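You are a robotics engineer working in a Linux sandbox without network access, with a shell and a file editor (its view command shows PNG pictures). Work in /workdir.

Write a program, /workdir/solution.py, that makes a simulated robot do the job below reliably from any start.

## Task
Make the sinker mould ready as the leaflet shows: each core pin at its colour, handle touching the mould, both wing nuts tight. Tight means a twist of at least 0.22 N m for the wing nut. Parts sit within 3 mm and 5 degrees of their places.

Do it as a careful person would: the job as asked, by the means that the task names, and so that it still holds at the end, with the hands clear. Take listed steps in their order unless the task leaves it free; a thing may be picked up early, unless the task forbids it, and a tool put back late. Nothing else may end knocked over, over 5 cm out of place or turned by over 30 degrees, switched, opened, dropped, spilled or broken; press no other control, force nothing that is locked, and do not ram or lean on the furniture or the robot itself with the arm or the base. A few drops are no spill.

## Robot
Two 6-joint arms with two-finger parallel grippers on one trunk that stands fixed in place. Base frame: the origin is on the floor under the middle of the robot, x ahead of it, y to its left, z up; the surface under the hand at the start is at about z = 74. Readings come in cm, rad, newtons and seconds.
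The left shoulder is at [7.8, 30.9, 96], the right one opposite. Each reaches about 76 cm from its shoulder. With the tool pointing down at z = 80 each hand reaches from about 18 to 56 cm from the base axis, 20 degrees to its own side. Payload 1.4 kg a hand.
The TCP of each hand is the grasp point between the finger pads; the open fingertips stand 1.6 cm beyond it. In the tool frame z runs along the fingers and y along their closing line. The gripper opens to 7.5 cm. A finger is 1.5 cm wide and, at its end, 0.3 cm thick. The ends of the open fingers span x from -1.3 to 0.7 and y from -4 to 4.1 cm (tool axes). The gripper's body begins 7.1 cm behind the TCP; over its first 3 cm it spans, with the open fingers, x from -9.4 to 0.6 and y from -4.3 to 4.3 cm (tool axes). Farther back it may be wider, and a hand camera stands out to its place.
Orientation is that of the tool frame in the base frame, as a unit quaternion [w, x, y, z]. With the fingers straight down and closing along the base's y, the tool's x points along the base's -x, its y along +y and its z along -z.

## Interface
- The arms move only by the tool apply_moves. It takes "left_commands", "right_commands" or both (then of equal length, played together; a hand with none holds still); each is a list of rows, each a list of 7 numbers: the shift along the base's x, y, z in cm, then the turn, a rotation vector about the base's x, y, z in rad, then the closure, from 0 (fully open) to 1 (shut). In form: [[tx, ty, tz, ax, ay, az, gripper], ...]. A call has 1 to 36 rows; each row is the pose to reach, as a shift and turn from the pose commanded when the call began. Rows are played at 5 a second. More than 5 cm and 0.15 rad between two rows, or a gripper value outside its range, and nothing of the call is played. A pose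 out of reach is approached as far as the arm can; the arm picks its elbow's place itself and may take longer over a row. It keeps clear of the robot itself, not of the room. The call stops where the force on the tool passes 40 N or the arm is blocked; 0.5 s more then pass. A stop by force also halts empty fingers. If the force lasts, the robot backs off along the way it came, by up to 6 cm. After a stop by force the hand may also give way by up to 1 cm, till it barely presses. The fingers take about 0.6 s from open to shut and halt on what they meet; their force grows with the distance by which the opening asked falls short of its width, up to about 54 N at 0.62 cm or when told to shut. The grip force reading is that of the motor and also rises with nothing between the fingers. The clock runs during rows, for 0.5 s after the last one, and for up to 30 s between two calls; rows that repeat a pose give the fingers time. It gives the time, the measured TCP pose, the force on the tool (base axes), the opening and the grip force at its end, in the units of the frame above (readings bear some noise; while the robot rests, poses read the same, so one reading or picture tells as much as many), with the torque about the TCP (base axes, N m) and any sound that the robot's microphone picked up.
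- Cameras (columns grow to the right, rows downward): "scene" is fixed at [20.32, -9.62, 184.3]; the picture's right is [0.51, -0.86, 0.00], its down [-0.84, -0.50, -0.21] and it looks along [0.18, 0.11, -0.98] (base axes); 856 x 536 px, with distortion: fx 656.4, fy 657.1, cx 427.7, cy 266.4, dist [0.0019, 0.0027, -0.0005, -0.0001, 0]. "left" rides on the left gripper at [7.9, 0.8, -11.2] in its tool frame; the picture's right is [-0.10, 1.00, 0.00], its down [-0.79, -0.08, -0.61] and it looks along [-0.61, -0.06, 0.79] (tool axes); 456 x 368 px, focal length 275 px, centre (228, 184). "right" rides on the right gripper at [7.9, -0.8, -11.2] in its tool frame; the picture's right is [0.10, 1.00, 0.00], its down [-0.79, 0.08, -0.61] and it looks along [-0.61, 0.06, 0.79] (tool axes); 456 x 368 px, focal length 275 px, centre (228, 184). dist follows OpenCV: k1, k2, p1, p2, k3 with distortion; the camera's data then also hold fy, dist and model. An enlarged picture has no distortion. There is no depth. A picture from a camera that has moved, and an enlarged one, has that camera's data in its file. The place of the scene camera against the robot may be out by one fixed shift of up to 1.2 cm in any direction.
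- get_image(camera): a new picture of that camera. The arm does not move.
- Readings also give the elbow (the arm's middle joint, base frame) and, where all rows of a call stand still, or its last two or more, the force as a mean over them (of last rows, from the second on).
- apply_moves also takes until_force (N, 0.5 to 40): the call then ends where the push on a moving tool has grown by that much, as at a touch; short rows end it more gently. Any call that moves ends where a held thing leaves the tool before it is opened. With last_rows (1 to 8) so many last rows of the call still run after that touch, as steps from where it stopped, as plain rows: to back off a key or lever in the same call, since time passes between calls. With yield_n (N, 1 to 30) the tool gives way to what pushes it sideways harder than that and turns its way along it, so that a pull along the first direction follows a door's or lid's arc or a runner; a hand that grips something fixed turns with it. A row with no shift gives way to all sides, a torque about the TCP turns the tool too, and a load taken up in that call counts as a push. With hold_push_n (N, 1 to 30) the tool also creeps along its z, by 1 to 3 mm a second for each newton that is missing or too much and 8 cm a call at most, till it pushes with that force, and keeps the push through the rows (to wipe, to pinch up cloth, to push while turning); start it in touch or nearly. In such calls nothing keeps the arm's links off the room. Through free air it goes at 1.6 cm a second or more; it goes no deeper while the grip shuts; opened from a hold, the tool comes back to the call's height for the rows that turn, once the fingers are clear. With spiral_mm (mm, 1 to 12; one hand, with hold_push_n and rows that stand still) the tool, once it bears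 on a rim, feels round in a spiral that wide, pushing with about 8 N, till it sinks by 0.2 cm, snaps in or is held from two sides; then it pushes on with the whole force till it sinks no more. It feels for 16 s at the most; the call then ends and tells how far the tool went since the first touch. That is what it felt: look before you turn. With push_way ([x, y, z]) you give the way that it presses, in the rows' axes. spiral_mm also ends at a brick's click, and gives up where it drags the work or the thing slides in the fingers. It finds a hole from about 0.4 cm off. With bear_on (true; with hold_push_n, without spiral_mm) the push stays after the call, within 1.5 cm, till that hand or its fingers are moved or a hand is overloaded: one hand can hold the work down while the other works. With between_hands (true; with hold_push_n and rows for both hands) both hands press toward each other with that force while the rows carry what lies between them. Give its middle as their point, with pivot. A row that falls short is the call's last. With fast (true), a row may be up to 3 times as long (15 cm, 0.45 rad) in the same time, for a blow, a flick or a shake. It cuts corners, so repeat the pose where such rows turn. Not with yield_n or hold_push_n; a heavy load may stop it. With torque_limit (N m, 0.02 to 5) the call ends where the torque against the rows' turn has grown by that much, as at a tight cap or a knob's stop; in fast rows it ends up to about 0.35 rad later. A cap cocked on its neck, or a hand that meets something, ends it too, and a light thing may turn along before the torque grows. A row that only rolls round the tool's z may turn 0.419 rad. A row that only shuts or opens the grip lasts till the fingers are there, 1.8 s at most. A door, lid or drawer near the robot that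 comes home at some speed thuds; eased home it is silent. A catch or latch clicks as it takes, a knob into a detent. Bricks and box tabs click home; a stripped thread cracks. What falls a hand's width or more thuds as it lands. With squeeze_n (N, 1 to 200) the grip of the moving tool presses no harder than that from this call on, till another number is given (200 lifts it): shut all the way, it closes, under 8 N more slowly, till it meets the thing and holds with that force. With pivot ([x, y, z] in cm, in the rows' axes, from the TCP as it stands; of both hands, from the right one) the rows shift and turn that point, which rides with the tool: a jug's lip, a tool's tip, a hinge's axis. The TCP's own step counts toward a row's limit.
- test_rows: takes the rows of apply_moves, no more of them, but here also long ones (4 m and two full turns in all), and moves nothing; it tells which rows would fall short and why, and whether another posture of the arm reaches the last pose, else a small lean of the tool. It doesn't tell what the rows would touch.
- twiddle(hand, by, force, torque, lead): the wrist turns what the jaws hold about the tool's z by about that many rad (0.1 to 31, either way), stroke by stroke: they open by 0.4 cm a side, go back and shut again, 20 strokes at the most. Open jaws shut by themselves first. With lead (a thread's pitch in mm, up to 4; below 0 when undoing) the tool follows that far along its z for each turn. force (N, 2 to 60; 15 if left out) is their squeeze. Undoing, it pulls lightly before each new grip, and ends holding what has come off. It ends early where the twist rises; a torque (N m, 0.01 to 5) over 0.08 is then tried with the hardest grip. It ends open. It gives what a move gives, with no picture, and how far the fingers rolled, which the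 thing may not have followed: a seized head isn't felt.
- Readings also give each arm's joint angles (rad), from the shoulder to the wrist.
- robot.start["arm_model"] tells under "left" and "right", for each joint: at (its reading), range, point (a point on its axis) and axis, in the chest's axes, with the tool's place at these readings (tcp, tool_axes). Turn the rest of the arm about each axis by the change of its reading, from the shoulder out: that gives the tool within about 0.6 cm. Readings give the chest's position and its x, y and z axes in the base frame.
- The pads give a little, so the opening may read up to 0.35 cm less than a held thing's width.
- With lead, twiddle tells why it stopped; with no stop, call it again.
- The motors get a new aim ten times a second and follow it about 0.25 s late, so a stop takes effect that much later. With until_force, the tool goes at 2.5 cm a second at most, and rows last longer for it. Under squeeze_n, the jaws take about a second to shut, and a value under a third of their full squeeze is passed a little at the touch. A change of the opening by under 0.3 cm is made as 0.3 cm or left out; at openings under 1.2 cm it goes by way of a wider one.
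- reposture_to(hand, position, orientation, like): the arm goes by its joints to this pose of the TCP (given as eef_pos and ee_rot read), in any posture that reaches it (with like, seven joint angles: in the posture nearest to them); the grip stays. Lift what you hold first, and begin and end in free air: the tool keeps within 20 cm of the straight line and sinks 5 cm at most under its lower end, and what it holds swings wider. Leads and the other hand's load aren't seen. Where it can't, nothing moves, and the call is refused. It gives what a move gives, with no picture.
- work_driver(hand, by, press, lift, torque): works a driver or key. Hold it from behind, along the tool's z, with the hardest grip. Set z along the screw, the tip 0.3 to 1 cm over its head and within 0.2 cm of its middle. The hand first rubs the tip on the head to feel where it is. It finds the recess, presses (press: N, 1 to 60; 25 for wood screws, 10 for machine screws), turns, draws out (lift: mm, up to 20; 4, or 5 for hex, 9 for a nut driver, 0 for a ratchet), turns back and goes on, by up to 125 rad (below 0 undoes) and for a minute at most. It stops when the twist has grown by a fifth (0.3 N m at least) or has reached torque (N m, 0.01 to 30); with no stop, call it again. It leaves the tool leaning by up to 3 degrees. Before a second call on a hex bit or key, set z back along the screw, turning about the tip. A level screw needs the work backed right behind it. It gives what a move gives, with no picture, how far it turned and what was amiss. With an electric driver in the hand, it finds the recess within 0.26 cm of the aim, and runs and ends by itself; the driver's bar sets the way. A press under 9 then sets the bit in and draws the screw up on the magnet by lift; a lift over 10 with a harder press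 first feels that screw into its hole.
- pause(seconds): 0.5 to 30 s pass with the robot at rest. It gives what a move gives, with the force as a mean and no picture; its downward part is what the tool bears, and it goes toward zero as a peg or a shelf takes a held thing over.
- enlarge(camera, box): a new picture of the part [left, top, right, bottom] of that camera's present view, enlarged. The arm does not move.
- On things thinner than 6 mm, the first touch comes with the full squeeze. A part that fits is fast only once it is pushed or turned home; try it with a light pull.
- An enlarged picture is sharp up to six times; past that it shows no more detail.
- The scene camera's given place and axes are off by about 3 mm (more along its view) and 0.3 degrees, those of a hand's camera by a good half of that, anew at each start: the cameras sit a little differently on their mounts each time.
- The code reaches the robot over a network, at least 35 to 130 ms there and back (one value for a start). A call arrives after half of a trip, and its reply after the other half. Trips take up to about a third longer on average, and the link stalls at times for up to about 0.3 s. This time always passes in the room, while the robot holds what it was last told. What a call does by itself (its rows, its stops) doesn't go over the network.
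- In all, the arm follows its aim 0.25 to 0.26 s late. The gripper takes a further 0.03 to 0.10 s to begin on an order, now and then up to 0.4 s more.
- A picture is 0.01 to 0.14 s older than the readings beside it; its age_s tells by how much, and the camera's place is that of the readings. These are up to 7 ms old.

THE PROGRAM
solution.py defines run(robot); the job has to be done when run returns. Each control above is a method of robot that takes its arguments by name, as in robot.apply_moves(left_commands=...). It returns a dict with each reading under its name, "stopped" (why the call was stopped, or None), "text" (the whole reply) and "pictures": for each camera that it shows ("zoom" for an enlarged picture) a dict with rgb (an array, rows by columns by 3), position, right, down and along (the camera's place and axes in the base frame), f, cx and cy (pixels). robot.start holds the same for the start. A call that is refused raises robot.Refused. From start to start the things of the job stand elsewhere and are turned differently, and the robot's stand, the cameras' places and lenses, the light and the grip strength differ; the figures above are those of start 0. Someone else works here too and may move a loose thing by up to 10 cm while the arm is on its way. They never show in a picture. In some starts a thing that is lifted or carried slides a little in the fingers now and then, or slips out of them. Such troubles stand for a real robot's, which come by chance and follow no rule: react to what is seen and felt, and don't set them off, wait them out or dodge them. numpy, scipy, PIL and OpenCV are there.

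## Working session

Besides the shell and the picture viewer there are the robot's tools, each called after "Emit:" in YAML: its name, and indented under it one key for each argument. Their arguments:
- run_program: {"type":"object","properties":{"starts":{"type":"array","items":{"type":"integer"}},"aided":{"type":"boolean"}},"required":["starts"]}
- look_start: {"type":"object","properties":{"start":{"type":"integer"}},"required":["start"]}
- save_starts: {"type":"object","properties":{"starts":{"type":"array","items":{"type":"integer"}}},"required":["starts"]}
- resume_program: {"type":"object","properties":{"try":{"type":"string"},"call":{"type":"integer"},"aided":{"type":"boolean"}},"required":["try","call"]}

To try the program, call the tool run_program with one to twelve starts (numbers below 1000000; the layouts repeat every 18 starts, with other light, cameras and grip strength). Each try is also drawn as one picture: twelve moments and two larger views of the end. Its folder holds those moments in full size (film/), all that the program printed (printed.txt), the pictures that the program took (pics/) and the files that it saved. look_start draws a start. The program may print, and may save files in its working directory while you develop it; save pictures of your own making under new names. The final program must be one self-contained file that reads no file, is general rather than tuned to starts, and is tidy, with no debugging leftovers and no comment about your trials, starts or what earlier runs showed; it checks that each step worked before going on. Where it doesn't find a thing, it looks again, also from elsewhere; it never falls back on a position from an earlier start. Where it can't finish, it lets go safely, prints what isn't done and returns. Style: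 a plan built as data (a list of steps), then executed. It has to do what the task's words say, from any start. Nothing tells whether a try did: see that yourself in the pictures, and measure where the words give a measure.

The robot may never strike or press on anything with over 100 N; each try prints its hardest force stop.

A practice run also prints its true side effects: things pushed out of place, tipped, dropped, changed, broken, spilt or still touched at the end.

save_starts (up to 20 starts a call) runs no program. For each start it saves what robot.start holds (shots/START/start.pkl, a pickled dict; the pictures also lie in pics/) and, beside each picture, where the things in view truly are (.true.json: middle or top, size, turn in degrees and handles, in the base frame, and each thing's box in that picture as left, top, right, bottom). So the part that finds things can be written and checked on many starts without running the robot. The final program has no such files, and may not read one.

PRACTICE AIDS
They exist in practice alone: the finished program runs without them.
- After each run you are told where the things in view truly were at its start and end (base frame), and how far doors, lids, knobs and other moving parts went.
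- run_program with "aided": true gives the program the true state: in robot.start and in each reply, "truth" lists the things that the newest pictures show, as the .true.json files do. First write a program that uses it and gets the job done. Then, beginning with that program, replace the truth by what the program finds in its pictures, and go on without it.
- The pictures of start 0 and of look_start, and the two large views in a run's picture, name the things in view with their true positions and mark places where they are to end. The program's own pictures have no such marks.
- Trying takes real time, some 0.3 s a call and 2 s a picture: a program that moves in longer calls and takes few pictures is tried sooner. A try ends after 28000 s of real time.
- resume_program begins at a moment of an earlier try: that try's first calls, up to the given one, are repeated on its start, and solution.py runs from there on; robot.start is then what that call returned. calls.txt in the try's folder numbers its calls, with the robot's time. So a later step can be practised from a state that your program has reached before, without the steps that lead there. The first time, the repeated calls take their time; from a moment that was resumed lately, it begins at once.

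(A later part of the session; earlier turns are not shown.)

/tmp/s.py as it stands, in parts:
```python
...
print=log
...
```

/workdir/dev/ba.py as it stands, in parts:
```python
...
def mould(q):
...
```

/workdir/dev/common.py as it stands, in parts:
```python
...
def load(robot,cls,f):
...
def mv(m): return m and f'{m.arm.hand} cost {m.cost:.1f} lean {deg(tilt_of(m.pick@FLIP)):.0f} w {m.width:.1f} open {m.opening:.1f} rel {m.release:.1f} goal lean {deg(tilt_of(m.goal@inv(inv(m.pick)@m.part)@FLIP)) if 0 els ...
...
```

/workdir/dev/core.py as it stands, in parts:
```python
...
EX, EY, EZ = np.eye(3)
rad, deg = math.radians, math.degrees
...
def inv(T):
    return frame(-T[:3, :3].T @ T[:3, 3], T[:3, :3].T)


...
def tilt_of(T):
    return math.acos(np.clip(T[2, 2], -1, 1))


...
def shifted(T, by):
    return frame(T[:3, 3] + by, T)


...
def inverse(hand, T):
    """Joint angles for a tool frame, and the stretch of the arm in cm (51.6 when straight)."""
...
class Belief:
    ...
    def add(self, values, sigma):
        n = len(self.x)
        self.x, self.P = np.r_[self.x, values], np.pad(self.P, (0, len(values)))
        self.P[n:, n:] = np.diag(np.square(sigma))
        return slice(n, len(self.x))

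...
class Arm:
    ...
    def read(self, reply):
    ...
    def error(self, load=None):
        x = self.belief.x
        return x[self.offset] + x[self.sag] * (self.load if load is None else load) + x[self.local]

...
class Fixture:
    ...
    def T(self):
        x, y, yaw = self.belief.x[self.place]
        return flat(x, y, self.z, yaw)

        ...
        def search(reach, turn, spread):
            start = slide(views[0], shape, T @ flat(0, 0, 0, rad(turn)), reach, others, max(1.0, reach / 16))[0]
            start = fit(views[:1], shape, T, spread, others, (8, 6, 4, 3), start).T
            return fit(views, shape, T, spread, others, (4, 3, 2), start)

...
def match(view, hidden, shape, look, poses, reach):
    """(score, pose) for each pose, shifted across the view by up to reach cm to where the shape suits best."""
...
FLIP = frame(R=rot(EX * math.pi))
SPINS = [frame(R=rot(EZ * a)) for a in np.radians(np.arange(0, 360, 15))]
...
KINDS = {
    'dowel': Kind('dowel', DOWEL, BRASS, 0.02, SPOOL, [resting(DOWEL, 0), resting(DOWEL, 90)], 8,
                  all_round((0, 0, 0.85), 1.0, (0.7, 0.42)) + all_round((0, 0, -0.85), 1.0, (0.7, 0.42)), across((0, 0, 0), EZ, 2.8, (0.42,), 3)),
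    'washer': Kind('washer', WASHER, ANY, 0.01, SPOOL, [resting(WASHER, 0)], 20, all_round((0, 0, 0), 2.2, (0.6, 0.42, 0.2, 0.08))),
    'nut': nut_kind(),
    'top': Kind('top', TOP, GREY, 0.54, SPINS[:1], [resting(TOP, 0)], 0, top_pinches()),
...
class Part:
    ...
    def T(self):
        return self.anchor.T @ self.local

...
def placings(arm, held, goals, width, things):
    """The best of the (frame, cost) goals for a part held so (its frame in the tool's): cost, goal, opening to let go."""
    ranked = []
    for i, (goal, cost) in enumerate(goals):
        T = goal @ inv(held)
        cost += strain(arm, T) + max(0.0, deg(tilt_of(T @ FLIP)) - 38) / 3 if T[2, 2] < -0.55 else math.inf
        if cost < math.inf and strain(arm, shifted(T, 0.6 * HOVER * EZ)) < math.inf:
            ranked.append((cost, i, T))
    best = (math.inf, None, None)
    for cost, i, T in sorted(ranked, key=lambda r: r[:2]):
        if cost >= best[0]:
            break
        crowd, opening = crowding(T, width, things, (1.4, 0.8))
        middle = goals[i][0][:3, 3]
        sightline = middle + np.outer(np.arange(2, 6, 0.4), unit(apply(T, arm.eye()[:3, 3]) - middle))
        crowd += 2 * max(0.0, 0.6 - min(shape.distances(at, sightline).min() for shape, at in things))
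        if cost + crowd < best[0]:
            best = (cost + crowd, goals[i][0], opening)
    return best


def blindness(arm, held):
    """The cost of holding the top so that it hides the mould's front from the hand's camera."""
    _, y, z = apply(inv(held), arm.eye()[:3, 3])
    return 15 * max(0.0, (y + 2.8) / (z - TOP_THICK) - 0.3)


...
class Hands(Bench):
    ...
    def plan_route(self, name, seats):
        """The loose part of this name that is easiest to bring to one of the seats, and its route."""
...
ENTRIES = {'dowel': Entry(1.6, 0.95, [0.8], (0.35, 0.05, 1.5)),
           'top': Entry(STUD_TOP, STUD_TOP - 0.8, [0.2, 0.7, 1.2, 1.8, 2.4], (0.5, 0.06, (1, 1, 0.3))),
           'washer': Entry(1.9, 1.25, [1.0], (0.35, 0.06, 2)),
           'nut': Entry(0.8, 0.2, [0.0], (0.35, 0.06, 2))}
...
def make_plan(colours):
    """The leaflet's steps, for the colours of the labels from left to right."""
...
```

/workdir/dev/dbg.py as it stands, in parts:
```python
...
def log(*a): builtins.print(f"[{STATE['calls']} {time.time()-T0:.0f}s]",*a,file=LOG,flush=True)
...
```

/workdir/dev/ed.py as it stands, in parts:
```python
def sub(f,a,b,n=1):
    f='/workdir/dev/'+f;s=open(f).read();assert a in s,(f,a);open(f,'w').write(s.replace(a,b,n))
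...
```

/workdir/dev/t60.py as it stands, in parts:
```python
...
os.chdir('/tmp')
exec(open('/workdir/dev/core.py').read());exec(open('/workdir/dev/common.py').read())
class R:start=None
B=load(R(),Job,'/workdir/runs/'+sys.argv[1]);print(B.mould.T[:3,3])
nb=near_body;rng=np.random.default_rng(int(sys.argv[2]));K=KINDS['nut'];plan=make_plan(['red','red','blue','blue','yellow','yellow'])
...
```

```bash
cd /workdir/dev; sed -n 265,330p p70_parts.py; cat ed.py; cat core.py | head -20; cat r; nproc; grep -n "CHECKPOINT" ../runs/077_start625/log.txt | cut -c1-150; ls ../runs | grep -E "^07[347]_" | tr '\n' ' '; grep -n "fetch(\|plan_route(\|best_move(\|placings(\|best_route(" p*.py | cut -c1-210
```

```text
    return goals


Route = namedtuple('Route', 'cost move stop')
STOP = 4.0


def best_route(arms, kind, pose, seats, spots, things, stops, bound=math.inf):
    """The cheapest way to one of the (frame, cost) seats with up to so many stops on the table: its cost and first move,
    and the pose in which the part lies after that if it is a stop."""
    move = best_move(arms, kind, pose, lambda held: seats, things, bound, firm=True)
    best = move and Route(move.cost, move, None)
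    for spot in spots if 0 < stops <= len(kind.rests) else []:
        bound, rest = best.cost if best else bound, kind.rests[stops - 1]
        move = best_move(arms, kind, pose, functools.partial(set_downs, kind, rest, spot, seats[0][0]), things, bound - STOP - 1)
        if move:
            stop = at_rest(kind, rest, move.goal, spot)
            onward = best_route(arms, kind, stop, seats, spots, things, stops - 1, bound - STOP - move.cost)
            best = Route(move.cost + STOP + onward.cost, move, stop) if onward else best
    return best
def sub(f,a,b,n=1):
    f='/workdir/dev/'+f;s=open(f).read();assert a in s,(f,a);open(f,'w').write(s.replace(a,b,n))
def cut(f,a,b,new):
    "replace from a up to (not including) b"
    f='/workdir/dev/'+f;s=open(f).read();i=s.index(a);j=s.index(b,i+1) if b else len(s);open(f,'w').write(s[:i]+new+s[j:])
"""Makes the sinker mould ready as its leaflet shows: dowels, core pins, top, washers, wing nuts.

The hand cameras fit models of the things to their edges. The same fits correct the arms' joint readings, and
friction in the joints is met with short pulses. Lengths are in cm, angles in rad unless marked."""

import contextlib
import copy
import functools
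import itertools
import math
from collections import Counter, namedtuple

import cv2
import numpy as np
from scipy.spatial import ConvexHull
from scipy.spatial.transform import Rotation

# ---------------------------------------------------------------- geometry

EX, EY, EZ = np.eye(3)
#!/bin/bash
PYTHONPATH=/workdir/dev:$PYTHONPATH exec python "$@"
2
103:[111 156s] CHECKPOINT before mould within reach for the dowels
136:[219 224s] CHECKPOINT before left dowel in its hole
170:[272 254s] CHECKPOINT before right dowel in its hole
236:[413 332s] CHECKPOINT before mould within reach for the pins
237:[413 332s] CHECKPOINT before blue pin in groove 1
266:[435 346s] CHECKPOINT before blue pin in groove 1
293:[456 360s] CHECKPOINT before blue pin in groove 1
312:[483 374s] CHECKPOINT before blue pin in groove 1
349:[534 401s] CHECKPOINT before red pin in groove 2
389:[598 437s] CHECKPOINT before yellow pin in groove 3
433:[663 468s] CHECKPOINT before red pin in groove 4
477:[720 499s] CHECKPOINT before blue pin in groove 5
496:[741 511s] CHECKPOINT before blue pin in groove 5
534:[796 549s] CHECKPOINT before yellow pin in groove 6
571:[857 581s] CHECKPOINT before top within reach
598:[911 614s] CHECKPOINT before top on the mould
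771:[1046 733s] CHECKPOINT before clamp board in its place
780:[1063 746s] CHECKPOINT before left washer on its stud
835:[1130 803s] CHECKPOINT before right washer on its stud
875:[1175 848s] CHECKPOINT before left nut on its stud
919:[1239 893s] CHECKPOINT before right nut on its stud
959:[1295 933s] CHECKPOINT before left nut tight
1041:[1513 1141s] CHECKPOINT before right nut tight
1136:[1718 1331s] CHECKPOINT before mould in its place
1177:[1849 1450s] CHECKPOINT before handles against the mould
073_start600 073_start601 073_start602 073_start603 073_start604 073_start605 073_start606 073_start607 073_start608 073_start609 073_start610 073_start611 074_start612 074_start613 074_start614 074_start615 074_start616 074_start617 074_start618 074_start619 074_start620 074_start621 074_start622 074_start623 077_start624 077_start625 077_start626 077_start627 077_start628 077_start629 077_start631 077_start632 077_start633 077_start634 077_start635 077_start638 p70_parts.py:190:def placings(arm, held, goals, width, things):
p70_parts.py:217:def best_move(arms, kind, pose, goals, things, bound=math.inf, firm=False):
p70_parts.py:241:            known[key] = placings(arm, held, goals(held), pinch.width, things), held
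p70_parts.py:272:def best_route(arms, kind, pose, seats, spots, things, stops, bound=math.inf):
p70_parts.py:275:    move = best_move(arms, kind, pose, lambda held: seats, things, bound, firm=True)
p70_parts.py:279:        move = best_move(arms, kind, pose, functools.partial(set_downs, kind, rest, spot, seats[0][0]), things, bound - STOP - 1)
p70_parts.py:282:            onward = best_route(arms, kind, stop, seats, spots, things, stops - 1, bound - STOP - move.cost)
p90_hands.py:26:    def plan_route(self, name, seats):
p90_hands.py:32:                route = best_route(arms, part.kind, part.T, seats, self.free_spots(part), self.obstacles(part), stops, bound)
p90_hands.py:38:    def fetch(self, name, seats):
p90_hands.py:47:            part, route = self.plan_route(name, seats)
p90_hands.py:159:                _, goal, opening = placings(arm, self.held, goals, self.span, self.obstacles())
p95_job.py:63:        return best_move(list(self.arms.values()), part.kind, pose, lambda held: [(goal, 0)], self.obstacles(part), firm=firm)
p95_job.py:68:        move = self.fetch(step.part, [(self.mould.T @ shifted(step.seat, rise * EZ) @ turn, rise - rises[0]) for rise in rises for turn in alike])
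p95_job.py:244:            move = best_move(arms, kind, part.T, functools.partial(set_downs, kind, rest, spot, part.T), self.obstacles(part))
```

```bash
cd /workdir/dev; sed -n 1,125p p95_job.py | cut -c1-200; cat build.py; sed -n 145,175p p90_hands.py
```

```text
# ---------------------------------------------------------------- the job

# A step: the part that it is about, if any, that part's seat in the mould's frame, the method that gets it there,
# and the titles of the earlier steps whose parts it covers.
Step = namedtuple('Step', 'title part seat method covers', defaults=[()])

# How a part goes in: the heights over its seat at which it enters, is surely in, and may be let go;
# then the height from which it is lowered, and the tolerances there across (cm) and in its turn (degrees).
Entry = namedtuple('Entry', 'meets caught releases approach')
ENTRIES = {'dowel': Entry(1.6, 0.95, [0.8], (0.35, 0.05, 1.5)),
           'top': Entry(STUD_TOP, STUD_TOP - 0.8, [0.2, 0.7, 1.2, 1.8, 2.4], (0.5, 0.06, (1, 1, 0.3))),
           'washer': Entry(1.9, 1.25, [1.0], (0.35, 0.06, 2)),
           'nut': Entry(0.8, 0.2, [0.0], (0.35, 0.06, 2))}
GONE = np.full(6, 99.0)


class Job(Slider):
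    """Carries out steps, and keeps track of which of them hold."""

    def __init__(self, robot):
        super().__init__(robot)
        self.plan, self.done = [], {}

    # The methods of the steps.

    def draw_mould(self, step):
        """Slides the mould to where the arms work well, as far as the table before it is free."""
        way = min(self.lanes(self.mould, self.mould.T[0, 3] - HANDY).values())
        if way > 2.5:
            self.slide_to(self.mould, self.mould.T @ frame(-way * EY), self.pull)
        self.done[step.title] = self.mould

    def draw_board(self, step):
        """Slides the clamp board nearer while the top lies on it beyond the arms' reach."""
        board = self.clamp_board
        for top in 2 * self.loose('top'):
            if self.rides_on(top, board) and not self.hold_for(top, top.T, top.T):
                for thing, way in self.lanes(board, 6).items():
                    if way < 6 and thing in self.parts:
                        self.move_aside(thing)
                self.slide_to(board, board.T @ frame(-min(self.lanes(board, 6).values()) * EY), self.pull)
        self.done[step.title] = board

    def put_back(self, step, fixture):
        if not self.slide_to(fixture, self.origins[fixture.name] @ frame(-1.5 * EY), self.shove):
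            raise Trouble('the %s would not slide back' % fixture.name)
        self.done[step.title] = fixture

    def return_mould(self, step):
        self.put_back(step, self.mould)

    def return_board(self, step):
        self.put_back(step, self.clamp_board)

    def push_pins(self, step):
        """Sees to it that no handle has crept away from the mould."""
        for pin in sorted((part for part in self.parts if part.home and part.kind.name == 'pin'), key=lambda pin: pin.local[0, 3]):
            self.push_home(pin)
        self.done[step.title] = self.mould

    def hold_for(self, part, pose, goal, firm=False):
        """A move that grips a part in a pose and lets go of it at a goal, or None."""
        return best_move(list(self.arms.values()), part.kind, pose, lambda held: [(goal, 0)], self.obstacles(part), firm=firm)

    def bring(self, step, rises):
        """Takes up the step's part. Gives the arm, the seat as the part is turned, and the height and opening at which to let go."""
        alike = SPINS if step.part == 'nut' else KINDS[step.part].alike
        move = self.fetch(step.part, [(self.mould.T @ shifted(step.seat, rise * EZ) @ turn, rise - rises[0]) for rise in rises for turn in alike])
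        goal = inv(self.mould.T) @ move.goal
        return move.arm, frame(step.seat[:3, 3], goal), goal[2, 3] - step.seat[2, 3], move.release

    def hover(self, arm, goal):
        self.travel(arm, self.mould.T @ goal @ inv(self.held))

    def put_on(self, step):
        """Lets a part down into its hole or over its studs."""
        entry = ENTRIES[step.part]
        arm, seat, rise, opening = self.bring(step, entry.releases)
        self.hover(arm, shifted(seat, (entry.meets + 2.5) * EZ))
        point = seat[:3, 3] * (1, 1, 0) + EZ * (0 if step.part == 'dowel' else STUD_TOP)
        self.engage(arm, shifted(seat, entry.meets * EZ), point, entry.meets - entry.caught, entry.approach)
        if step.part == 'top':
            self.sink(arm, shifted(seat, rise * EZ))
        if step.part == 'nut':
            seat = flat(*seat[:3, 3], yaw_of(self.placed(arm)))
        self.leave(arm, step, seat, opening)

    def lay_in(self, step):
        """Brings a pin to its groove and lays it in."""
        arm, seat, _, opening = self.bring(step, [0.0])
        self.hover(arm, shifted(seat, 2.5 * EZ))
        self.bed(arm, seat)
        self.leave(arm, step, seat, opening)

    def bed(self, arm, seat):
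        """Lowers the pin in the hand into its groove and slides it in."""
        for _ in range(4):
            self.align(arm, shifted(seat, -0.4 * EY), seat[:3, 3] * (1, 0, 0), 0.45, 0.05, (2, 2, 0.6))
            arm.feel(2)
            arm.feel(1.5, 1.5)
            self.watch(arm, seat[:3, 3])
            miss = gap(self.placed(arm), seat)
            if abs(miss[0]) < 0.15 and miss[2] < 0.25:
                return self.slide_in(arm, seat)
        raise Trouble('the %s would not lie in its groove' % self.holding.name)

    def slide_in(self, arm, seat):
        """Pushes the pin in the hand along its groove till its handle touches the mould."""
        for force in (3, 4, 6):
            arm.push(self.mould.T[:3, :3] @ vec(0, force, -1))
            self.watch(arm, seat[:3, 3])
            if self.placed(arm)[1, 3] > seat[1, 3] - 0.1:
                return

    def tighten(self, step):
        nut = self.done[step.covers[-1]]
        self.screw_down(nut, self.mould.T @ step.seat)
        self.done[step.title] = nut

    def leave(self, arm, step, seat, opening):
        """Lets go of the step's part on its seat."""
        part = self.holding
        self.let_go(arm, opening)
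        part.put(self.mould, self.mould.T @ seat, spread_of(0.03, 0.5))
        part.home, self.done[step.title] = True, part
"build.py [extra dev file]: concatenates the parts into ../solution.py"
import sys,glob
s=''
for f in sorted(glob.glob('/workdir/dev/p[0-9][0-9]_*.py')):
    t=open(f).read()
    if 'p10' in f:t=t[t.index('# ---'):]
    s+=t.rstrip('\n')+('\n\n' if 'p00' in f else '\n\n\n')
s=s.rstrip('\n')+'\n'
open('/workdir/dev/core.py','w').write(s)
for f in sys.argv[1:]: s+='\n\n'+open(f).read()
open('/workdir/solution.py','w').write(s)
        arm.feel(1.5)
        stop = shifted(stop, ((arm.tool() @ self.held)[:3, 3] - goal[:3, 3]) * (1, 1, 0))
        self.let_go(arm, opening + 0.8)
        part.put(part.anchor, stop, spread_of((0.5, 0.5, 0.1), (3, 3, 12)))
        self.look(arm)
        if not self.observe(arm, part, 1.2):
            self.refind(part)

    def put_aside(self, arm):
        """Gets rid of the part in the hand, on a free piece of the table."""
        part, kind = self.holding, self.holding.kind
        for rest in kind.rests:
            for spot in sorted(self.free_spots(part), key=lambda spot: norm(spot - shoulder(arm.hand))):
                goals = set_downs(kind, rest, spot, arm.tool() @ self.held, self.held)
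                _, goal, opening = placings(arm, self.held, goals, self.span, self.obstacles())
                if goal is not None:
                    return self.set_down(arm, goal, opening, at_rest(kind, rest, goal, spot))
        goal = standing(part.shape, DOWN @ self.held[:3, :3], self.free_spots(part)[0])
        self.set_down(arm, goal, self.span + 1.4, goal)

    def comes_up(self, arm):
        """Lifts the part in the hand, unless it is on a seat or a stud. If it is caught, the hand goes back. Tells whether it came."""
        start, (x, y, z) = arm.tool(), self.placed(arm)[:3, 3]
        axes = [vec(0, 0, 0)] if self.holding.name == 'top' else STUDS.values()
        if self.holding.home or (z < STUD_TOP - 0.2 and any(norm(axis[:2] - (x, y)) < 0.4 for axis in axes)):
            return False
        arm.line_to(shifted(start, HOVER * EZ), 0.5, free=False)
        if arm.tool()[2, 3] > start[2, 3] + 1:
            return True
        arm.line_to(start, 0.5, free=False)
        return False
```

```bash
cd /workdir/dev; cat > t61.py <<'E'
"elbow angle at which parts are placed: old cost against a cost on the stretch"
import sys,os,re,glob
os.chdir('/tmp')
exec(open('/workdir/dev/core.py').read());exec(open('/workdir/dev/common.py').read())
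import inspect
src=open('/workdir/dev/p70_parts.py').read();src=src[src.index('def placings'):src.index('def blindness')]
old=placings
exec(src.replace("            ranked.append((cost, i, T))","            ranked.append((cost + (max(0.0, -38 - deg(elbow(arm,T))) / 4) ** 2, i, T))"));new=placings
def elbow(arm,T):return (inverse(arm.hand,T)[0]-arm.error())[2]
class R:start=None
for run in sys.argv[1:]:
    d=glob.glob('/workdir/runs/'+run)[0];seen=set();out=[]
    for l in open(d+'/log.txt'):
        m=re.match(r'\[(\d+) \d+s\] CHECKPOINT before (.*)',l)
        if not m or m[2].strip() in seen:continue
        title=m[2].strip();seen.add(title)
        if not re.search('dowel in|groove [16]|top on|on its stud',title):continue
        B=load(R(),Job,f'{d}/ck{m[1]}.pkl');step=[s for s in make_plan(B.labels) if s.title==title][0]
        rises=ENTRIES[step.part].releases if step.part in ENTRIES else [0.0]
        alike=SPINS if step.part=='nut' else KINDS[step.part].alike
        seats=[(B.mould.T@shifted(step.seat,r*EZ)@t,r-rises[0]) for r in rises for t in alike];o=[]
        for placings in (old,new):
            try:
                p,r=B.plan_route(step.part,seats);mv=r.move;T=mv.goal@inv(p.T)@mv.pick;e=deg(elbow(mv.arm,T))
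                o.append(f"{mv.arm.hand[0]} c{r.cost:.1f} e{e:.0f} l{deg(tilt_of(T@FLIP)):.0f}{'' if r.stop is None else ' stop'}")
            except Trouble:o.append('NONE');e=-99
            if e>-38:break
        if len(o)>1:out.append(f'   {title}: '+' -> '.join(o))
    print(os.path.basename(d),'layout',int(d.split('start')[1])%18,*out,sep=' ' if not out else '\n',flush=True) if not out else print(os.path.basename(d),'layout',int(d.split('start')[1])%18,'\n'+'\n'.join(out),flush=True)
E
(timeout 560 ./r t61.py 077_start625 077_start624 077_start626 077_start627 077_start628 077_start629 077_start631 077_start632 077_start633 > /tmp/a.txt 2>&1 &
timeout 560 ./r t61.py 073_start607 077_start634 077_start635 077_start638 074_start612 074_start618 074_start619 074_start621 074_start622 074_start623 > /tmp/b.txt 2>&1; wait); cat /tmp/a.txt /tmp/b.txt
```

```text
Traceback (most recent call last):
  File "/workdir/dev/t61.py", line 18, in <module>
    B=load(R(),Job,f'{d}/ck{m[1]}.pkl');step=[s for s in make_plan(B.labels) if s.title==title][0]
                                                                   ^^^^^^^^
AttributeError: 'Job' object has no attribute 'labels'. Did you mean: 'lanes'?
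Traceback (most recent call last):
  File "/workdir/dev/t61.py", line 18, in <module>
    B=load(R(),Job,f'{d}/ck{m[1]}.pkl');step=[s for s in make_plan(B.labels) if s.title==title][0]
                                                                   ^^^^^^^^
AttributeError: 'Job' object has no attribute 'labels'. Did you mean: 'lanes'?
```

```bash
cd /workdir/dev; grep -n "def make_plan" -A32 p95_job.py | cut -c1-170; sed -i "s/step=\[s for s in make_plan(B.labels) if s.title==title\]\[0\]/step=[s for s in make_plan([title.split()[0] if 'groove' in title else 'red']*6) if s.title==title][0]/" t61.py
(timeout 560 ./r t61.py 077_start625 077_start624 077_start626 077_start627 077_start628 077_start629 077_start631 077_start632 077_start633 > /tmp/a.txt 2>&1 &
timeout 560 ./r t61.py 073_start607 077_start634 077_start635 077_start638 074_start612 074_start618 074_start619 074_start621 074_start622 074_start623 > /tmp/b.txt 2>&1; wait); cat /tmp/a.txt /tmp/b.txt
```

```text
306:def make_plan(colours):
307-    """The leaflet's steps, for the colours of the labels from left to right."""
308-    dowels = [Step(side + ' dowel in its hole', 'dowel', frame(HOLES[side] - 0.2 * EZ), Job.put_on) for side in SIDE]
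309-    pins = [Step('%s pin in groove %d' % (colour, i + 1), colour + ' pin', frame((GROOVES[i], -2.8, 0), turn_between(EZ, EY)), Job.lay_in)
310-            for i, colour in enumerate(colours)]
311-    top = [Step('top on the mould', 'top', frame(), Job.put_on, [step.title for step in dowels + pins])]
312-    washers = [Step(side + ' washer on its stud', 'washer', frame(STUDS[side] + 1.6 * EZ), Job.put_on, [top[0].title])
313-               for side in SIDE]
314-    nuts = [Step(side + ' nut on its stud', 'nut', frame(STUDS[side] + 2.5 * EZ), Job.put_on, [washer.title])
315-            for side, washer in zip(SIDE, washers)]
316-    tight = [Step(side + ' nut tight', 'nut', frame(STUDS[side] + 1.8 * EZ), Job.tighten, [*nut.covers, nut.title])
317-             for side, nut in zip(SIDE, nuts)]
318-    near = [Step('mould within reach for the ' + parts, None, None, Job.draw_mould) for parts in ('dowels', 'pins')]
319-    return [near[0], *dowels, near[1], *pins,
320-            Step('top within reach', None, None, Job.draw_board), *top, Step('clamp board in its place', None, None, Job.return_board),
321-            *washers, *nuts, *tight,
322-            Step('mould in its place', None, None, Job.return_mould), Step('handles against the mould', None, None, Job.push_pins)]
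323-
324-
325-def run(robot):
326-    job, plan = Job(robot), None
327-    for _ in range(2):
328-        try:
329-            plan = plan or make_plan(job.take_stock())
330-        except Trouble as trouble:
331-            print('looking over the bench: %s' % trouble)
332-            job.recover()
333-    if plan:
334-        job.carry_out(plan)
335-    for arm in job.arms.values():
336-        with contextlib.suppress(Trouble):
337-            job.park(arm)
338-    undone = [step.title for step in plan if step.title not in job.done] if plan else ['the whole job']
077_start625 layout 13 
   right dowel in its hole: l c6.7 e-51 l42 -> l c6.9 e-39 l46
077_start624 layout 12
077_start626 layout 14
077_start627 layout 15
077_start628 layout 16
077_start629 layout 17 
   left nut on its stud: r c5.6 e-42 l37 -> r c6.6 e-42 l37
077_start631 layout 1 
   left nut on its stud: r c3.9 e-38 l38 -> r c3.9 e-38 l38
077_start632 layout 2 
   right dowel in its hole: l c3.1 e-42 l36 -> l c4.0 e-42 l36
077_start633 layout 3
073_start607 layout 13 
   right dowel in its hole: l c7.1 e-41 l46 -> l c6.4 e42 l36 stop
077_start634 layout 4
077_start635 layout 5
077_start638 layout 8 
   left washer on its stud: r c3.1 e-39 l36 -> r c3.2 e-39 l36
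   left nut on its stud: r c4.3 e-39 l36 -> r c4.4 e-39 l36
Traceback (most recent call last):
  File "/workdir/dev/t61.py", line 13, in <module>
    for l in open(d+'/log.txt'):
             ~~~~^^^^^^^^^^^^^^
FileNotFoundError: [Errno 2] No such file or directory: '/workdir/runs/074_start612/log.txt'
```

```bash
cd /workdir/dev; python - <<'E'
s=open('t61.py').read()
s=s.replace('''exec(src.replace("            ranked.append((cost, i, T))","            ranked.append((cost + (max(0.0, -38 - deg(elbow(arm,T))) / 4) ** 2, i, T))"));new=placings''',
'''exec(src.replace("            ranked.append((cost, i, T))","            ranked.append((cost + (goals is SEATS[0]) * ((max(0.0, -38 - deg(elbow(arm,T))) / 4) ** 2 + max(0.0, deg(tilt_of(T @ FLIP)) - 38) / 2), i, T))"));new=placings;SEATS=[0]''')
s=s.replace("for t in alike];o=[]","for t in alike];o=[];SEATS[0]=seats").replace("if e>-38:break","if e>-38 and deg(tilt_of(T@FLIP))<38.5:break").replace("groove [16]","groove")
open('t62.py','w').write(s)
E
(timeout 570 ./r t62.py 077_start625 077_start624 077_start626 077_start627 077_start628 077_start629 077_start631 077_start632 077_start633 073_start600 073_start601 > /tmp/a.txt 2>&1 &
timeout 570 ./r t62.py 073_start607 077_start634 077_start635 077_start638 073_start602 073_start603 073_start604 073_start605 073_start606 073_start608 073_start609 073_start610 073_start611 > /tmp/b.txt 2>&1; wait); cat /tmp/a.txt /tmp/b.txt
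```

```text
077_start625 layout 13 
   right dowel in its hole: l c6.7 e-51 l42 -> l c6.4 e41 l36 stop
077_start624 layout 12 
   right dowel in its hole: r c5.4 e9 l42 -> r c7.5 e9 l42
077_start626 layout 14
077_start627 layout 15
077_start628 layout 16
077_start629 layout 17 
   left nut on its stud: r c5.6 e-42 l37 -> r c6.6 e-42 l37
077_start631 layout 1 
   left nut on its stud: r c3.9 e-38 l38 -> r c3.9 e-38 l38
077_start632 layout 2 
   right dowel in its hole: l c3.1 e-42 l36 -> l c4.0 e-42 l36
077_start633 layout 3
073_start600 layout 6
073_start601 layout 7 
   blue pin in groove 5: l c1.8 e-38 l16 -> l c1.8 e-38 l16
073_start607 layout 13 
   right dowel in its hole: l c7.1 e-41 l46 -> l c6.4 e42 l36 stop
   red pin in groove 4: l c2.9 e-38 l31 -> l c2.9 e-38 l31
077_start634 layout 4
077_start635 layout 5
077_start638 layout 8 
   left washer on its stud: r c3.1 e-39 l36 -> r c3.2 e-39 l36
   left nut on its stud: r c4.3 e-39 l36 -> r c4.4 e-39 l36
073_start602 layout 8 
   left washer on its stud: r c3.1 e-39 l36 -> r c3.3 e-39 l36
073_start603 layout 9
073_start604 layout 10
073_start605 layout 11 
   right dowel in its hole: l c2.8 e-39 l36 -> l c2.8 e-39 l36
   top on the mould: r c2.4 e-41 l0 -> r c2.7 e-40 l0
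073_start606 layout 12 
   right dowel in its hole: r c5.5 e10 l42 -> r c7.6 e10 l42
073_start608 layout 14
073_start609 layout 15
073_start610 layout 16 
   left washer on its stud: r c2.4 e-39 l30 -> r c2.4 e-24 l36
073_start611 layout 17 
   left nut on its stud: r c5.7 e-42 l37 -> r c6.8 e-42 l37
```

```bash
cd /workdir/dev; cat > e.py <<'E'
from ed import *
sub('p70_parts.py','''def placings(arm, held, goals, width, things):
''','''def clumsiness(arm, T):
    """The cost of fitting a part with the arm stretched out or the hand laid flat, where it is hard to steer and to see."""
    elbow = (inverse(arm.hand, T)[0] - arm.error())[2]
    return (max(0.0, -38 - deg(elbow)) / 4) ** 2 + max(0.0, deg(tilt_of(T @ FLIP)) - 38) / 2


def placings(arm, held, goals, width, things, firm=False):
''')
sub('p70_parts.py','''            ranked.append((cost, i, T))
''','''            ranked.append((cost + (clumsiness(arm, T) if firm else 0), i, T))
''')
sub('p70_parts.py','placings(arm, held, goals(held), pinch.width, things), held','placings(arm, held, goals(held), pinch.width, things, firm), held')
E
python e.py && grep -n "hold_for(" p*.py | cut -c1-190; python build.py xr.py; head -30 xr.py
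```

```text
p95_job.py:37:            if self.rides_on(top, board) and not self.hold_for(top, top.T, top.T):
p95_job.py:61:    def hold_for(self, part, pose, goal, firm=False):
p95_job.py:183:        move = self.hold_for(part, pose, shifted(part.T, rise * EZ), firm=True)
exec(open('/workdir/dev/common.py').read())
print=log
def trace(cls,name,after=lambda s,r,*a:'',before=None):
    f=getattr(cls,name)
    def g(s,*a,**k):
        if before:log('>',name,before(s,*a))
        t=time.process_time()
        try:r=f(s,*a,**k)
        except Trouble as e:log('X',name,repr(e));raise
        log('<',name,after(s,r,*a),'cpu %.0f'%(time.process_time()-t) if time.process_time()-t>3 else '');return r
    setattr(cls,name,g)
def key(p):return p.name.split()[0]
def held(s,arm):return f"{where(s,arm)} {[t for t in tru(key(s.holding)) if norm(vec(*t[0])-s.placed(arm)[:3,3])<3.5]}" if s.holding else ''
def pose(p):return p and f'{p.name} {p.middle().round(1)} tilt {deg(tilt_of(p.T)):.0f} yaw {deg(yaw_of(p.T)):.0f}'
trace(Job,'plan_route',lambda s,r,*a:f'{pose(r[0])} {mv(r[1].move)} goal lean {deg(tilt_of(r[1].move.goal@inv(r[0].T)@r[1].move.pick@FLIP)):.0f} stop {None if r[1].stop is None else r[1].stop[:3,3]}')
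trace(Job,'pick',lambda s,r,p,m:f'w {m.arm.width} held {s.held[:3,3]} vs plan {gap(s.held,inv(m.pick)@STATE["pT"])}',lambda s,p,m:STATE.update(pT=p.T) or '')
trace(Job,'align',lambda s,r,arm,*a:held(s,arm))
trace(Job,'touched',lambda s,r,arm,pt,sunk:f'sunk {sunk:.2f} '+held(s,arm))
trace(Job,'engage',lambda s,r,arm,*a:held(s,arm))
trace(Job,'sink',lambda s,r,arm,*a:held(s,arm))
trace(Job,'set_down',lambda s,r,*a:[pose(p) for p in s.parts if not p.home and p.middle()[0]<45 and p.middle()[2]<75.6 and abs(p.middle()[1])<28])
trace(Job,'press',lambda s,r,*a:tru('top'))
trace(Job,'miss',lambda s,r,arm,p:f'{p.name} {None if r is None else "GONE" if r is GONE else str(r[:3])+str(np.degrees(r[3:]).round(1))} {[t for t in tru(key(p)) if norm(vec(*t[0])-p.local[:3,3])<2.2]}')
trace(Job,'take_hold',lambda s,r,w,n,e:f'{w.arm.hand} {deg(r):.0f} deg lean {deg(tilt_of(w.arm.tool()@FLIP)):.0f} w {w.arm.width} z {n.local[2,3]:.2f} yaw {deg(yaw_of(n.local))%180:.0f} {[t for t in tru("nut") if t[0][0]*n.local[0,3]>0]}')
trace(Job,'turn_nut',lambda s,r,a,*x:f'{r} T {a.torque} {tru("nut") if r else ""}')
trace(Job,'take_stock',lambda s,r:f'{r}\n   '+'\n   '.join(pose(p) for p in s.parts if 'pin' not in p.name))
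trace(Job,'drag',lambda s,r,arm,f,pt,way,play:f'{arm.hand} {f.name} {pt} {way} play {play:.1f} lean {deg(tilt_of(arm.tool()@FLIP)):.0f} -> {f.T[:2,3]} {deg(yaw_of(f.T)):.0f} F {arm.force}')
trace(Job,'find_leaflet',lambda s,r:f'{apply(inv(s.mould.T),s.leaflet[:3,3])} {deg(yaw_of(inv(s.mould.T)@s.leaflet)):.0f}')
trace(Job,'check_fixtures',lambda s,r,F:f'{F[0].T[:2,3]} {deg(yaw_of(F[0].T)):.1f} {[(t["centre"],t["yaw"]) for t in STATE["truth"] if F[0].name in t["name"] and "top" not in t["name"]]}')
for n in('comes_up','recover','put_aside','mend','locate','move_aside','refind'):
```

Emit:
run_program:
  starts: [661,679,697,660]

```text
start 661: the program ran to its end; ended at 2591 s after 1916 calls; force stops 0; side effects: none; picture: runs/079_start661/film.png
truly, at the start (base frame, cm): sinker mould middle [61.6, -11.3, 77.1], turned -88.0 degrees; blue core pin middle [59.8, 21.9, 76.8], turned -89.0 degrees; red core pin middle [59.7, 25.5, 76.8], turned -89.0 degrees; yellow core pin middle [59.6, 29.1, 76.8], turned -89.0 degrees; red core pin middle [60.0, 11.1, 76.8], turned -89.0 degrees; blue core pin middle [59.8, 18.3, 76.8], turned -89.0 degrees; yellow core pin middle [59.9, 14.7, 76.8], turned -89.0 degrees; brass dowel middle [68.2, 24.3, 76.6], turned 91.0 degrees; brass dowel middle [47.3, 14.0, 75.4], turned -101.0 degrees; mould top middle [65.7, -42.8, 76.9], turned -91.0 degrees; thick washer middle [56.9, -32.6, 76.1], turned 89.0 degrees; thick washer middle [56.8, -37.6, 76.1], turned 89.0 degrees; wing nut middle [48.8, -41.7, 75.0], turned -166.0 degrees; wing nut middle [52.8, -55.3, 76.2], turned -88.0 degrees; pin board middle [61.1, 20.1, 75.5], turned -89.0 degrees
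truly, at the end (base frame, cm): sinker mould middle [59.6, -10.2, 77.1], turned -87.0 degrees; blue core pin middle [60.0, -2.7, 77.0], turned -87.0 degrees; red core pin middle [60.2, -5.7, 77.0], turned -87.0 degrees; yellow core pin middle [60.4, -8.7, 77.0], turned -87.0 degrees; red core pin middle [60.6, -11.7, 77.0], turned -86.0 degrees; blue core pin middle [60.7, -14.6, 77.0], turned -87.0 degrees; yellow core pin middle [60.9, -17.6, 77.0], turned -87.0 degrees; brass dowel middle [63.9, -19.7, 76.8], turned 15.0 degrees; mould top middle [61.7, -10.1, 77.7], turned -87.0 degrees; thick washer middle [60.4, 1.3, 78.6], turned 124.0 degrees; thick washer middle [61.7, -21.5, 78.6], turned 112.0 degrees; wing nut middle [60.4, 1.3, 79.8], turned 179.0 degrees; wing nut middle [61.7, -21.5, 79.8], turned -39.0 degrees; clamp board middle [59.6, -41.7, 75.2], turned -89.0 degrees
calls 1916 real 1434 s cpu 79
[1916 1434s] The mould is ready.

start 679: the program ran to its end; ended at 2567 s after 1929 calls; force stops 0; side effects: none; picture: runs/079_start679/film.png
truly, at the start (base frame, cm): sinker mould middle [61.6, -11.3, 77.1], turned -88.0 degrees; blue core pin middle [59.8, 21.9, 76.8], turned -89.0 degrees; red core pin middle [59.7, 25.5, 76.8], turned -89.0 degrees; yellow core pin middle [59.6, 29.1, 76.8], turned -89.0 degrees; red core pin middle [60.0, 11.1, 76.8], turned -89.0 degrees; blue core pin middle [59.8, 18.3, 76.8], turned -89.0 degrees; yellow core pin middle [59.9, 14.7, 76.8], turned -89.0 degrees; brass dowel middle [68.2, 24.3, 76.6], turned 91.0 degrees; brass dowel middle [47.3, 14.0, 75.4], turned -101.0 degrees; mould top middle [65.7, -42.8, 76.9], turned -91.0 degrees; thick washer middle [56.9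, -32.6, 76.1], turned 89.0 degrees; thick washer middle [56.8, -37.6, 76.1], turned 89.0 degrees; wing nut middle [48.8, -41.7, 75.0], turned -166.0 degrees; wing nut middle [52.8, -55.3, 76.2], turned -88.0 degrees
truly, at the end (base frame, cm): sinker mould middle [59.2, -11.1, 77.1], turned -89.0 degrees; blue core pin middle [60.0, -3.5, 77.0], turned -89.0 degrees; red core pin middle [60.0, -6.5, 77.0], turned -89.0 degrees; yellow core pin middle [60.1, -9.5, 77.0], turned -89.0 degrees; red core pin middle [60.2, -12.5, 77.0], turned -89.0 degrees; blue core pin middle [60.2, -15.5, 77.0], turned -89.0 degrees; yellow core pin middle [60.3, -18.5, 77.0], turned -89.0 degrees; brass dowel middle [63.2, -20.7, 76.8], turned 13.0 degrees; brass dowel middle [62.7, -1.1, 76.8], turned -122.0 degrees; mould top middle [61.4, -10.9, 77.7], turned -89.0 degrees; thick washer middle [60.4, 0.4, 78.6], turned 124.0 degrees; thick washer middle [61.0, -22.5, 78.6], turned 93.0 degrees; wing nut middle [60.5, 0.4, 79.8], turned 176.0 degrees; wing nut middle [61.0, -22.4, 79.8], turned -42.0 degrees; clamp board middle [59.8, -41.5, 75.2], turned -89.0 degrees
calls 1929 real 1396 s cpu 74
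[1929 1396s] The mould is ready.

start 697: the program ran to its end; ended at 2385 s after 1756 calls; force stops 0; side effects: none; picture: runs/079_start697/film.png
truly, at the start (base frame, cm): sinker mould middle [61.6, -11.3, 77.1], turned -88.0 degrees; blue core pin middle [59.8, 21.9, 76.8], turned -89.0 degrees; red core pin middle [59.7, 25.5, 76.8], turned -89.0 degrees; yellow core pin middle [59.6, 29.1, 76.8], turned -89.0 degrees; red core pin middle [60.0, 11.1, 76.8], turned -89.0 degrees; blue core pin middle [59.8, 18.3, 76.8], turned -89.0 degrees; yellow core pin middle [59.9, 14.7, 76.8], turned -89.0 degrees; brass dowel middle [68.2, 24.3, 76.6], turned 91.0 degrees; brass dowel middle [47.3, 14.0, 75.4], turned -101.0 degrees; mould top middle [65.7, -42.8, 76.9], turned -91.0 degrees; thick washer middle [56.9, -32.6, 76.1], turned 89.0 degrees; thick washer middle [56.8, -37.6, 76.1], turned 89.0 degrees; wing nut middle [48.8, -41.7, 75.0], turned -166.0 degrees; wing nut middle [52.8, -55.3, 76.2], turned -88.0 degrees; pin board middle [61.1, 20.1, 75.5], turned -89.0 degrees
truly, at the end (base frame, cm): sinker mould middle [59.2, -10.8, 77.1], turned -88.0 degrees; blue core pin middle [60.2, -15.2, 77.0], turned -88.0 degrees; red core pin middle [59.9, -6.2, 77.0], turned -88.0 degrees; yellow core pin middle [60.0, -9.2, 77.0], turned -88.0 degrees; red core pin middle [60.1, -12.2, 77.0], turned -88.0 degrees; blue core pin middle [59.8, -3.2, 77.0], turned -88.0 degrees; yellow core pin middle [60.3, -18.2, 77.0], turned -88.0 degrees; brass dowel middle [63.1, -20.4, 76.8], turned 13.0 degrees; brass dowel middle [62.6, -0.9, 76.8], turned -145.0 degrees; mould top middle [61.3, -10.6, 77.7], turned -88.0 degrees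; thick washer middle [60.4, 0.7, 78.6], turned 126.0 degrees; thick washer middle [60.9, -22.1, 78.6], turned 109.0 degrees; wing nut middle [60.3, 0.7, 79.8], turned -178.0 degrees; wing nut middle [61.0, -22.1, 79.8], turned -42.0 degrees; clamp board middle [59.8, -41.9, 75.2], turned -91.0 degrees
calls 1756 real 1281 s cpu 70
[1756 1281s] The mould is ready.

start 660: the program ran to its end; ended at 2183 s after 1507 calls; force stops 0; side effects: none; picture: runs/079_start660/film.png
truly, at the start (base frame, cm): sinker mould middle [55.6, -0.5, 77.1], turned -90.0 degrees; blue core pin middle [55.9, 33.2, 76.8], turned -86.0 degrees; red core pin middle [55.7, 36.8, 76.8], turned -86.0 degrees; yellow core pin middle [55.4, 40.4, 76.8], turned -86.0 degrees; red core pin middle [56.7, 22.4, 76.8], turned -86.0 degrees; blue core pin middle [56.2, 29.6, 76.8], turned -86.0 degrees; yellow core pin middle [56.4, 26.0, 76.8], turned -86.0 degrees; brass dowel middle [64.3, 36.0, 76.6], turned 94.0 degrees; brass dowel middle [65.5, -5.5, 75.4], turned 73.0 degrees; mould top middle [60.1, -34.2, 76.9], turned -86.0 degrees; thick washer middle [50.4, -24.8, 76.1], turned 94.0 degrees; thick washer middle [50.8, -29.8, 76.1], turned 94.0 degrees; wing nut middle [45.9, -36.3, 75.3], turned 19.0 degrees; wing nut middle [51.9, -39.6, 76.2], turned 70.0 degrees; clamp board middle [55.6, -34.5, 75.2], turned -86.0 degrees; pin board middle [57.4, 31.5, 75.5], turned -86.0 degrees
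truly, at the end (base frame, cm): sinker mould middle [53.2, -0.5, 77.1], turned -90.0 degrees; blue core pin middle [54.1, 7.0, 77.0], turned -90.0 degrees; red core pin middle [54.1, 4.0, 77.0], turned -90.0 degrees; yellow core pin middle [54.2, -8.0, 77.0], turned -90.0 degrees; red core pin middle [54.1, -2.0, 77.0], turned -90.0 degrees; blue core pin middle [54.1, -4.9, 77.0], turned -90.0 degrees; yellow core pin middle [54.1, 1.0, 77.0], turned -90.0 degrees; brass dowel middle [57.0, -10.2, 76.8], turned 28.0 degrees; mould top middle [55.4, -0.5, 77.7], turned -90.0 degrees; thick washer middle [54.6, 10.9, 78.6], turned 134.0 degrees; thick washer middle [54.7, -11.9, 78.6], turned 120.0 degrees; wing nut middle [54.8, -11.9, 79.8], turned 73.0 degrees; wing nut middle [54.7, 10.9, 79.8], turned 26.0 degrees; clamp board middle [55.6, -34.5, 75.2], turned -86.0 degrees; pin board middle [57.4, 31.5, 75.5], turned -86.0 degrees
calls 1507 real 1120 s cpu 61
[1507 1120s] The mould is ready.
```

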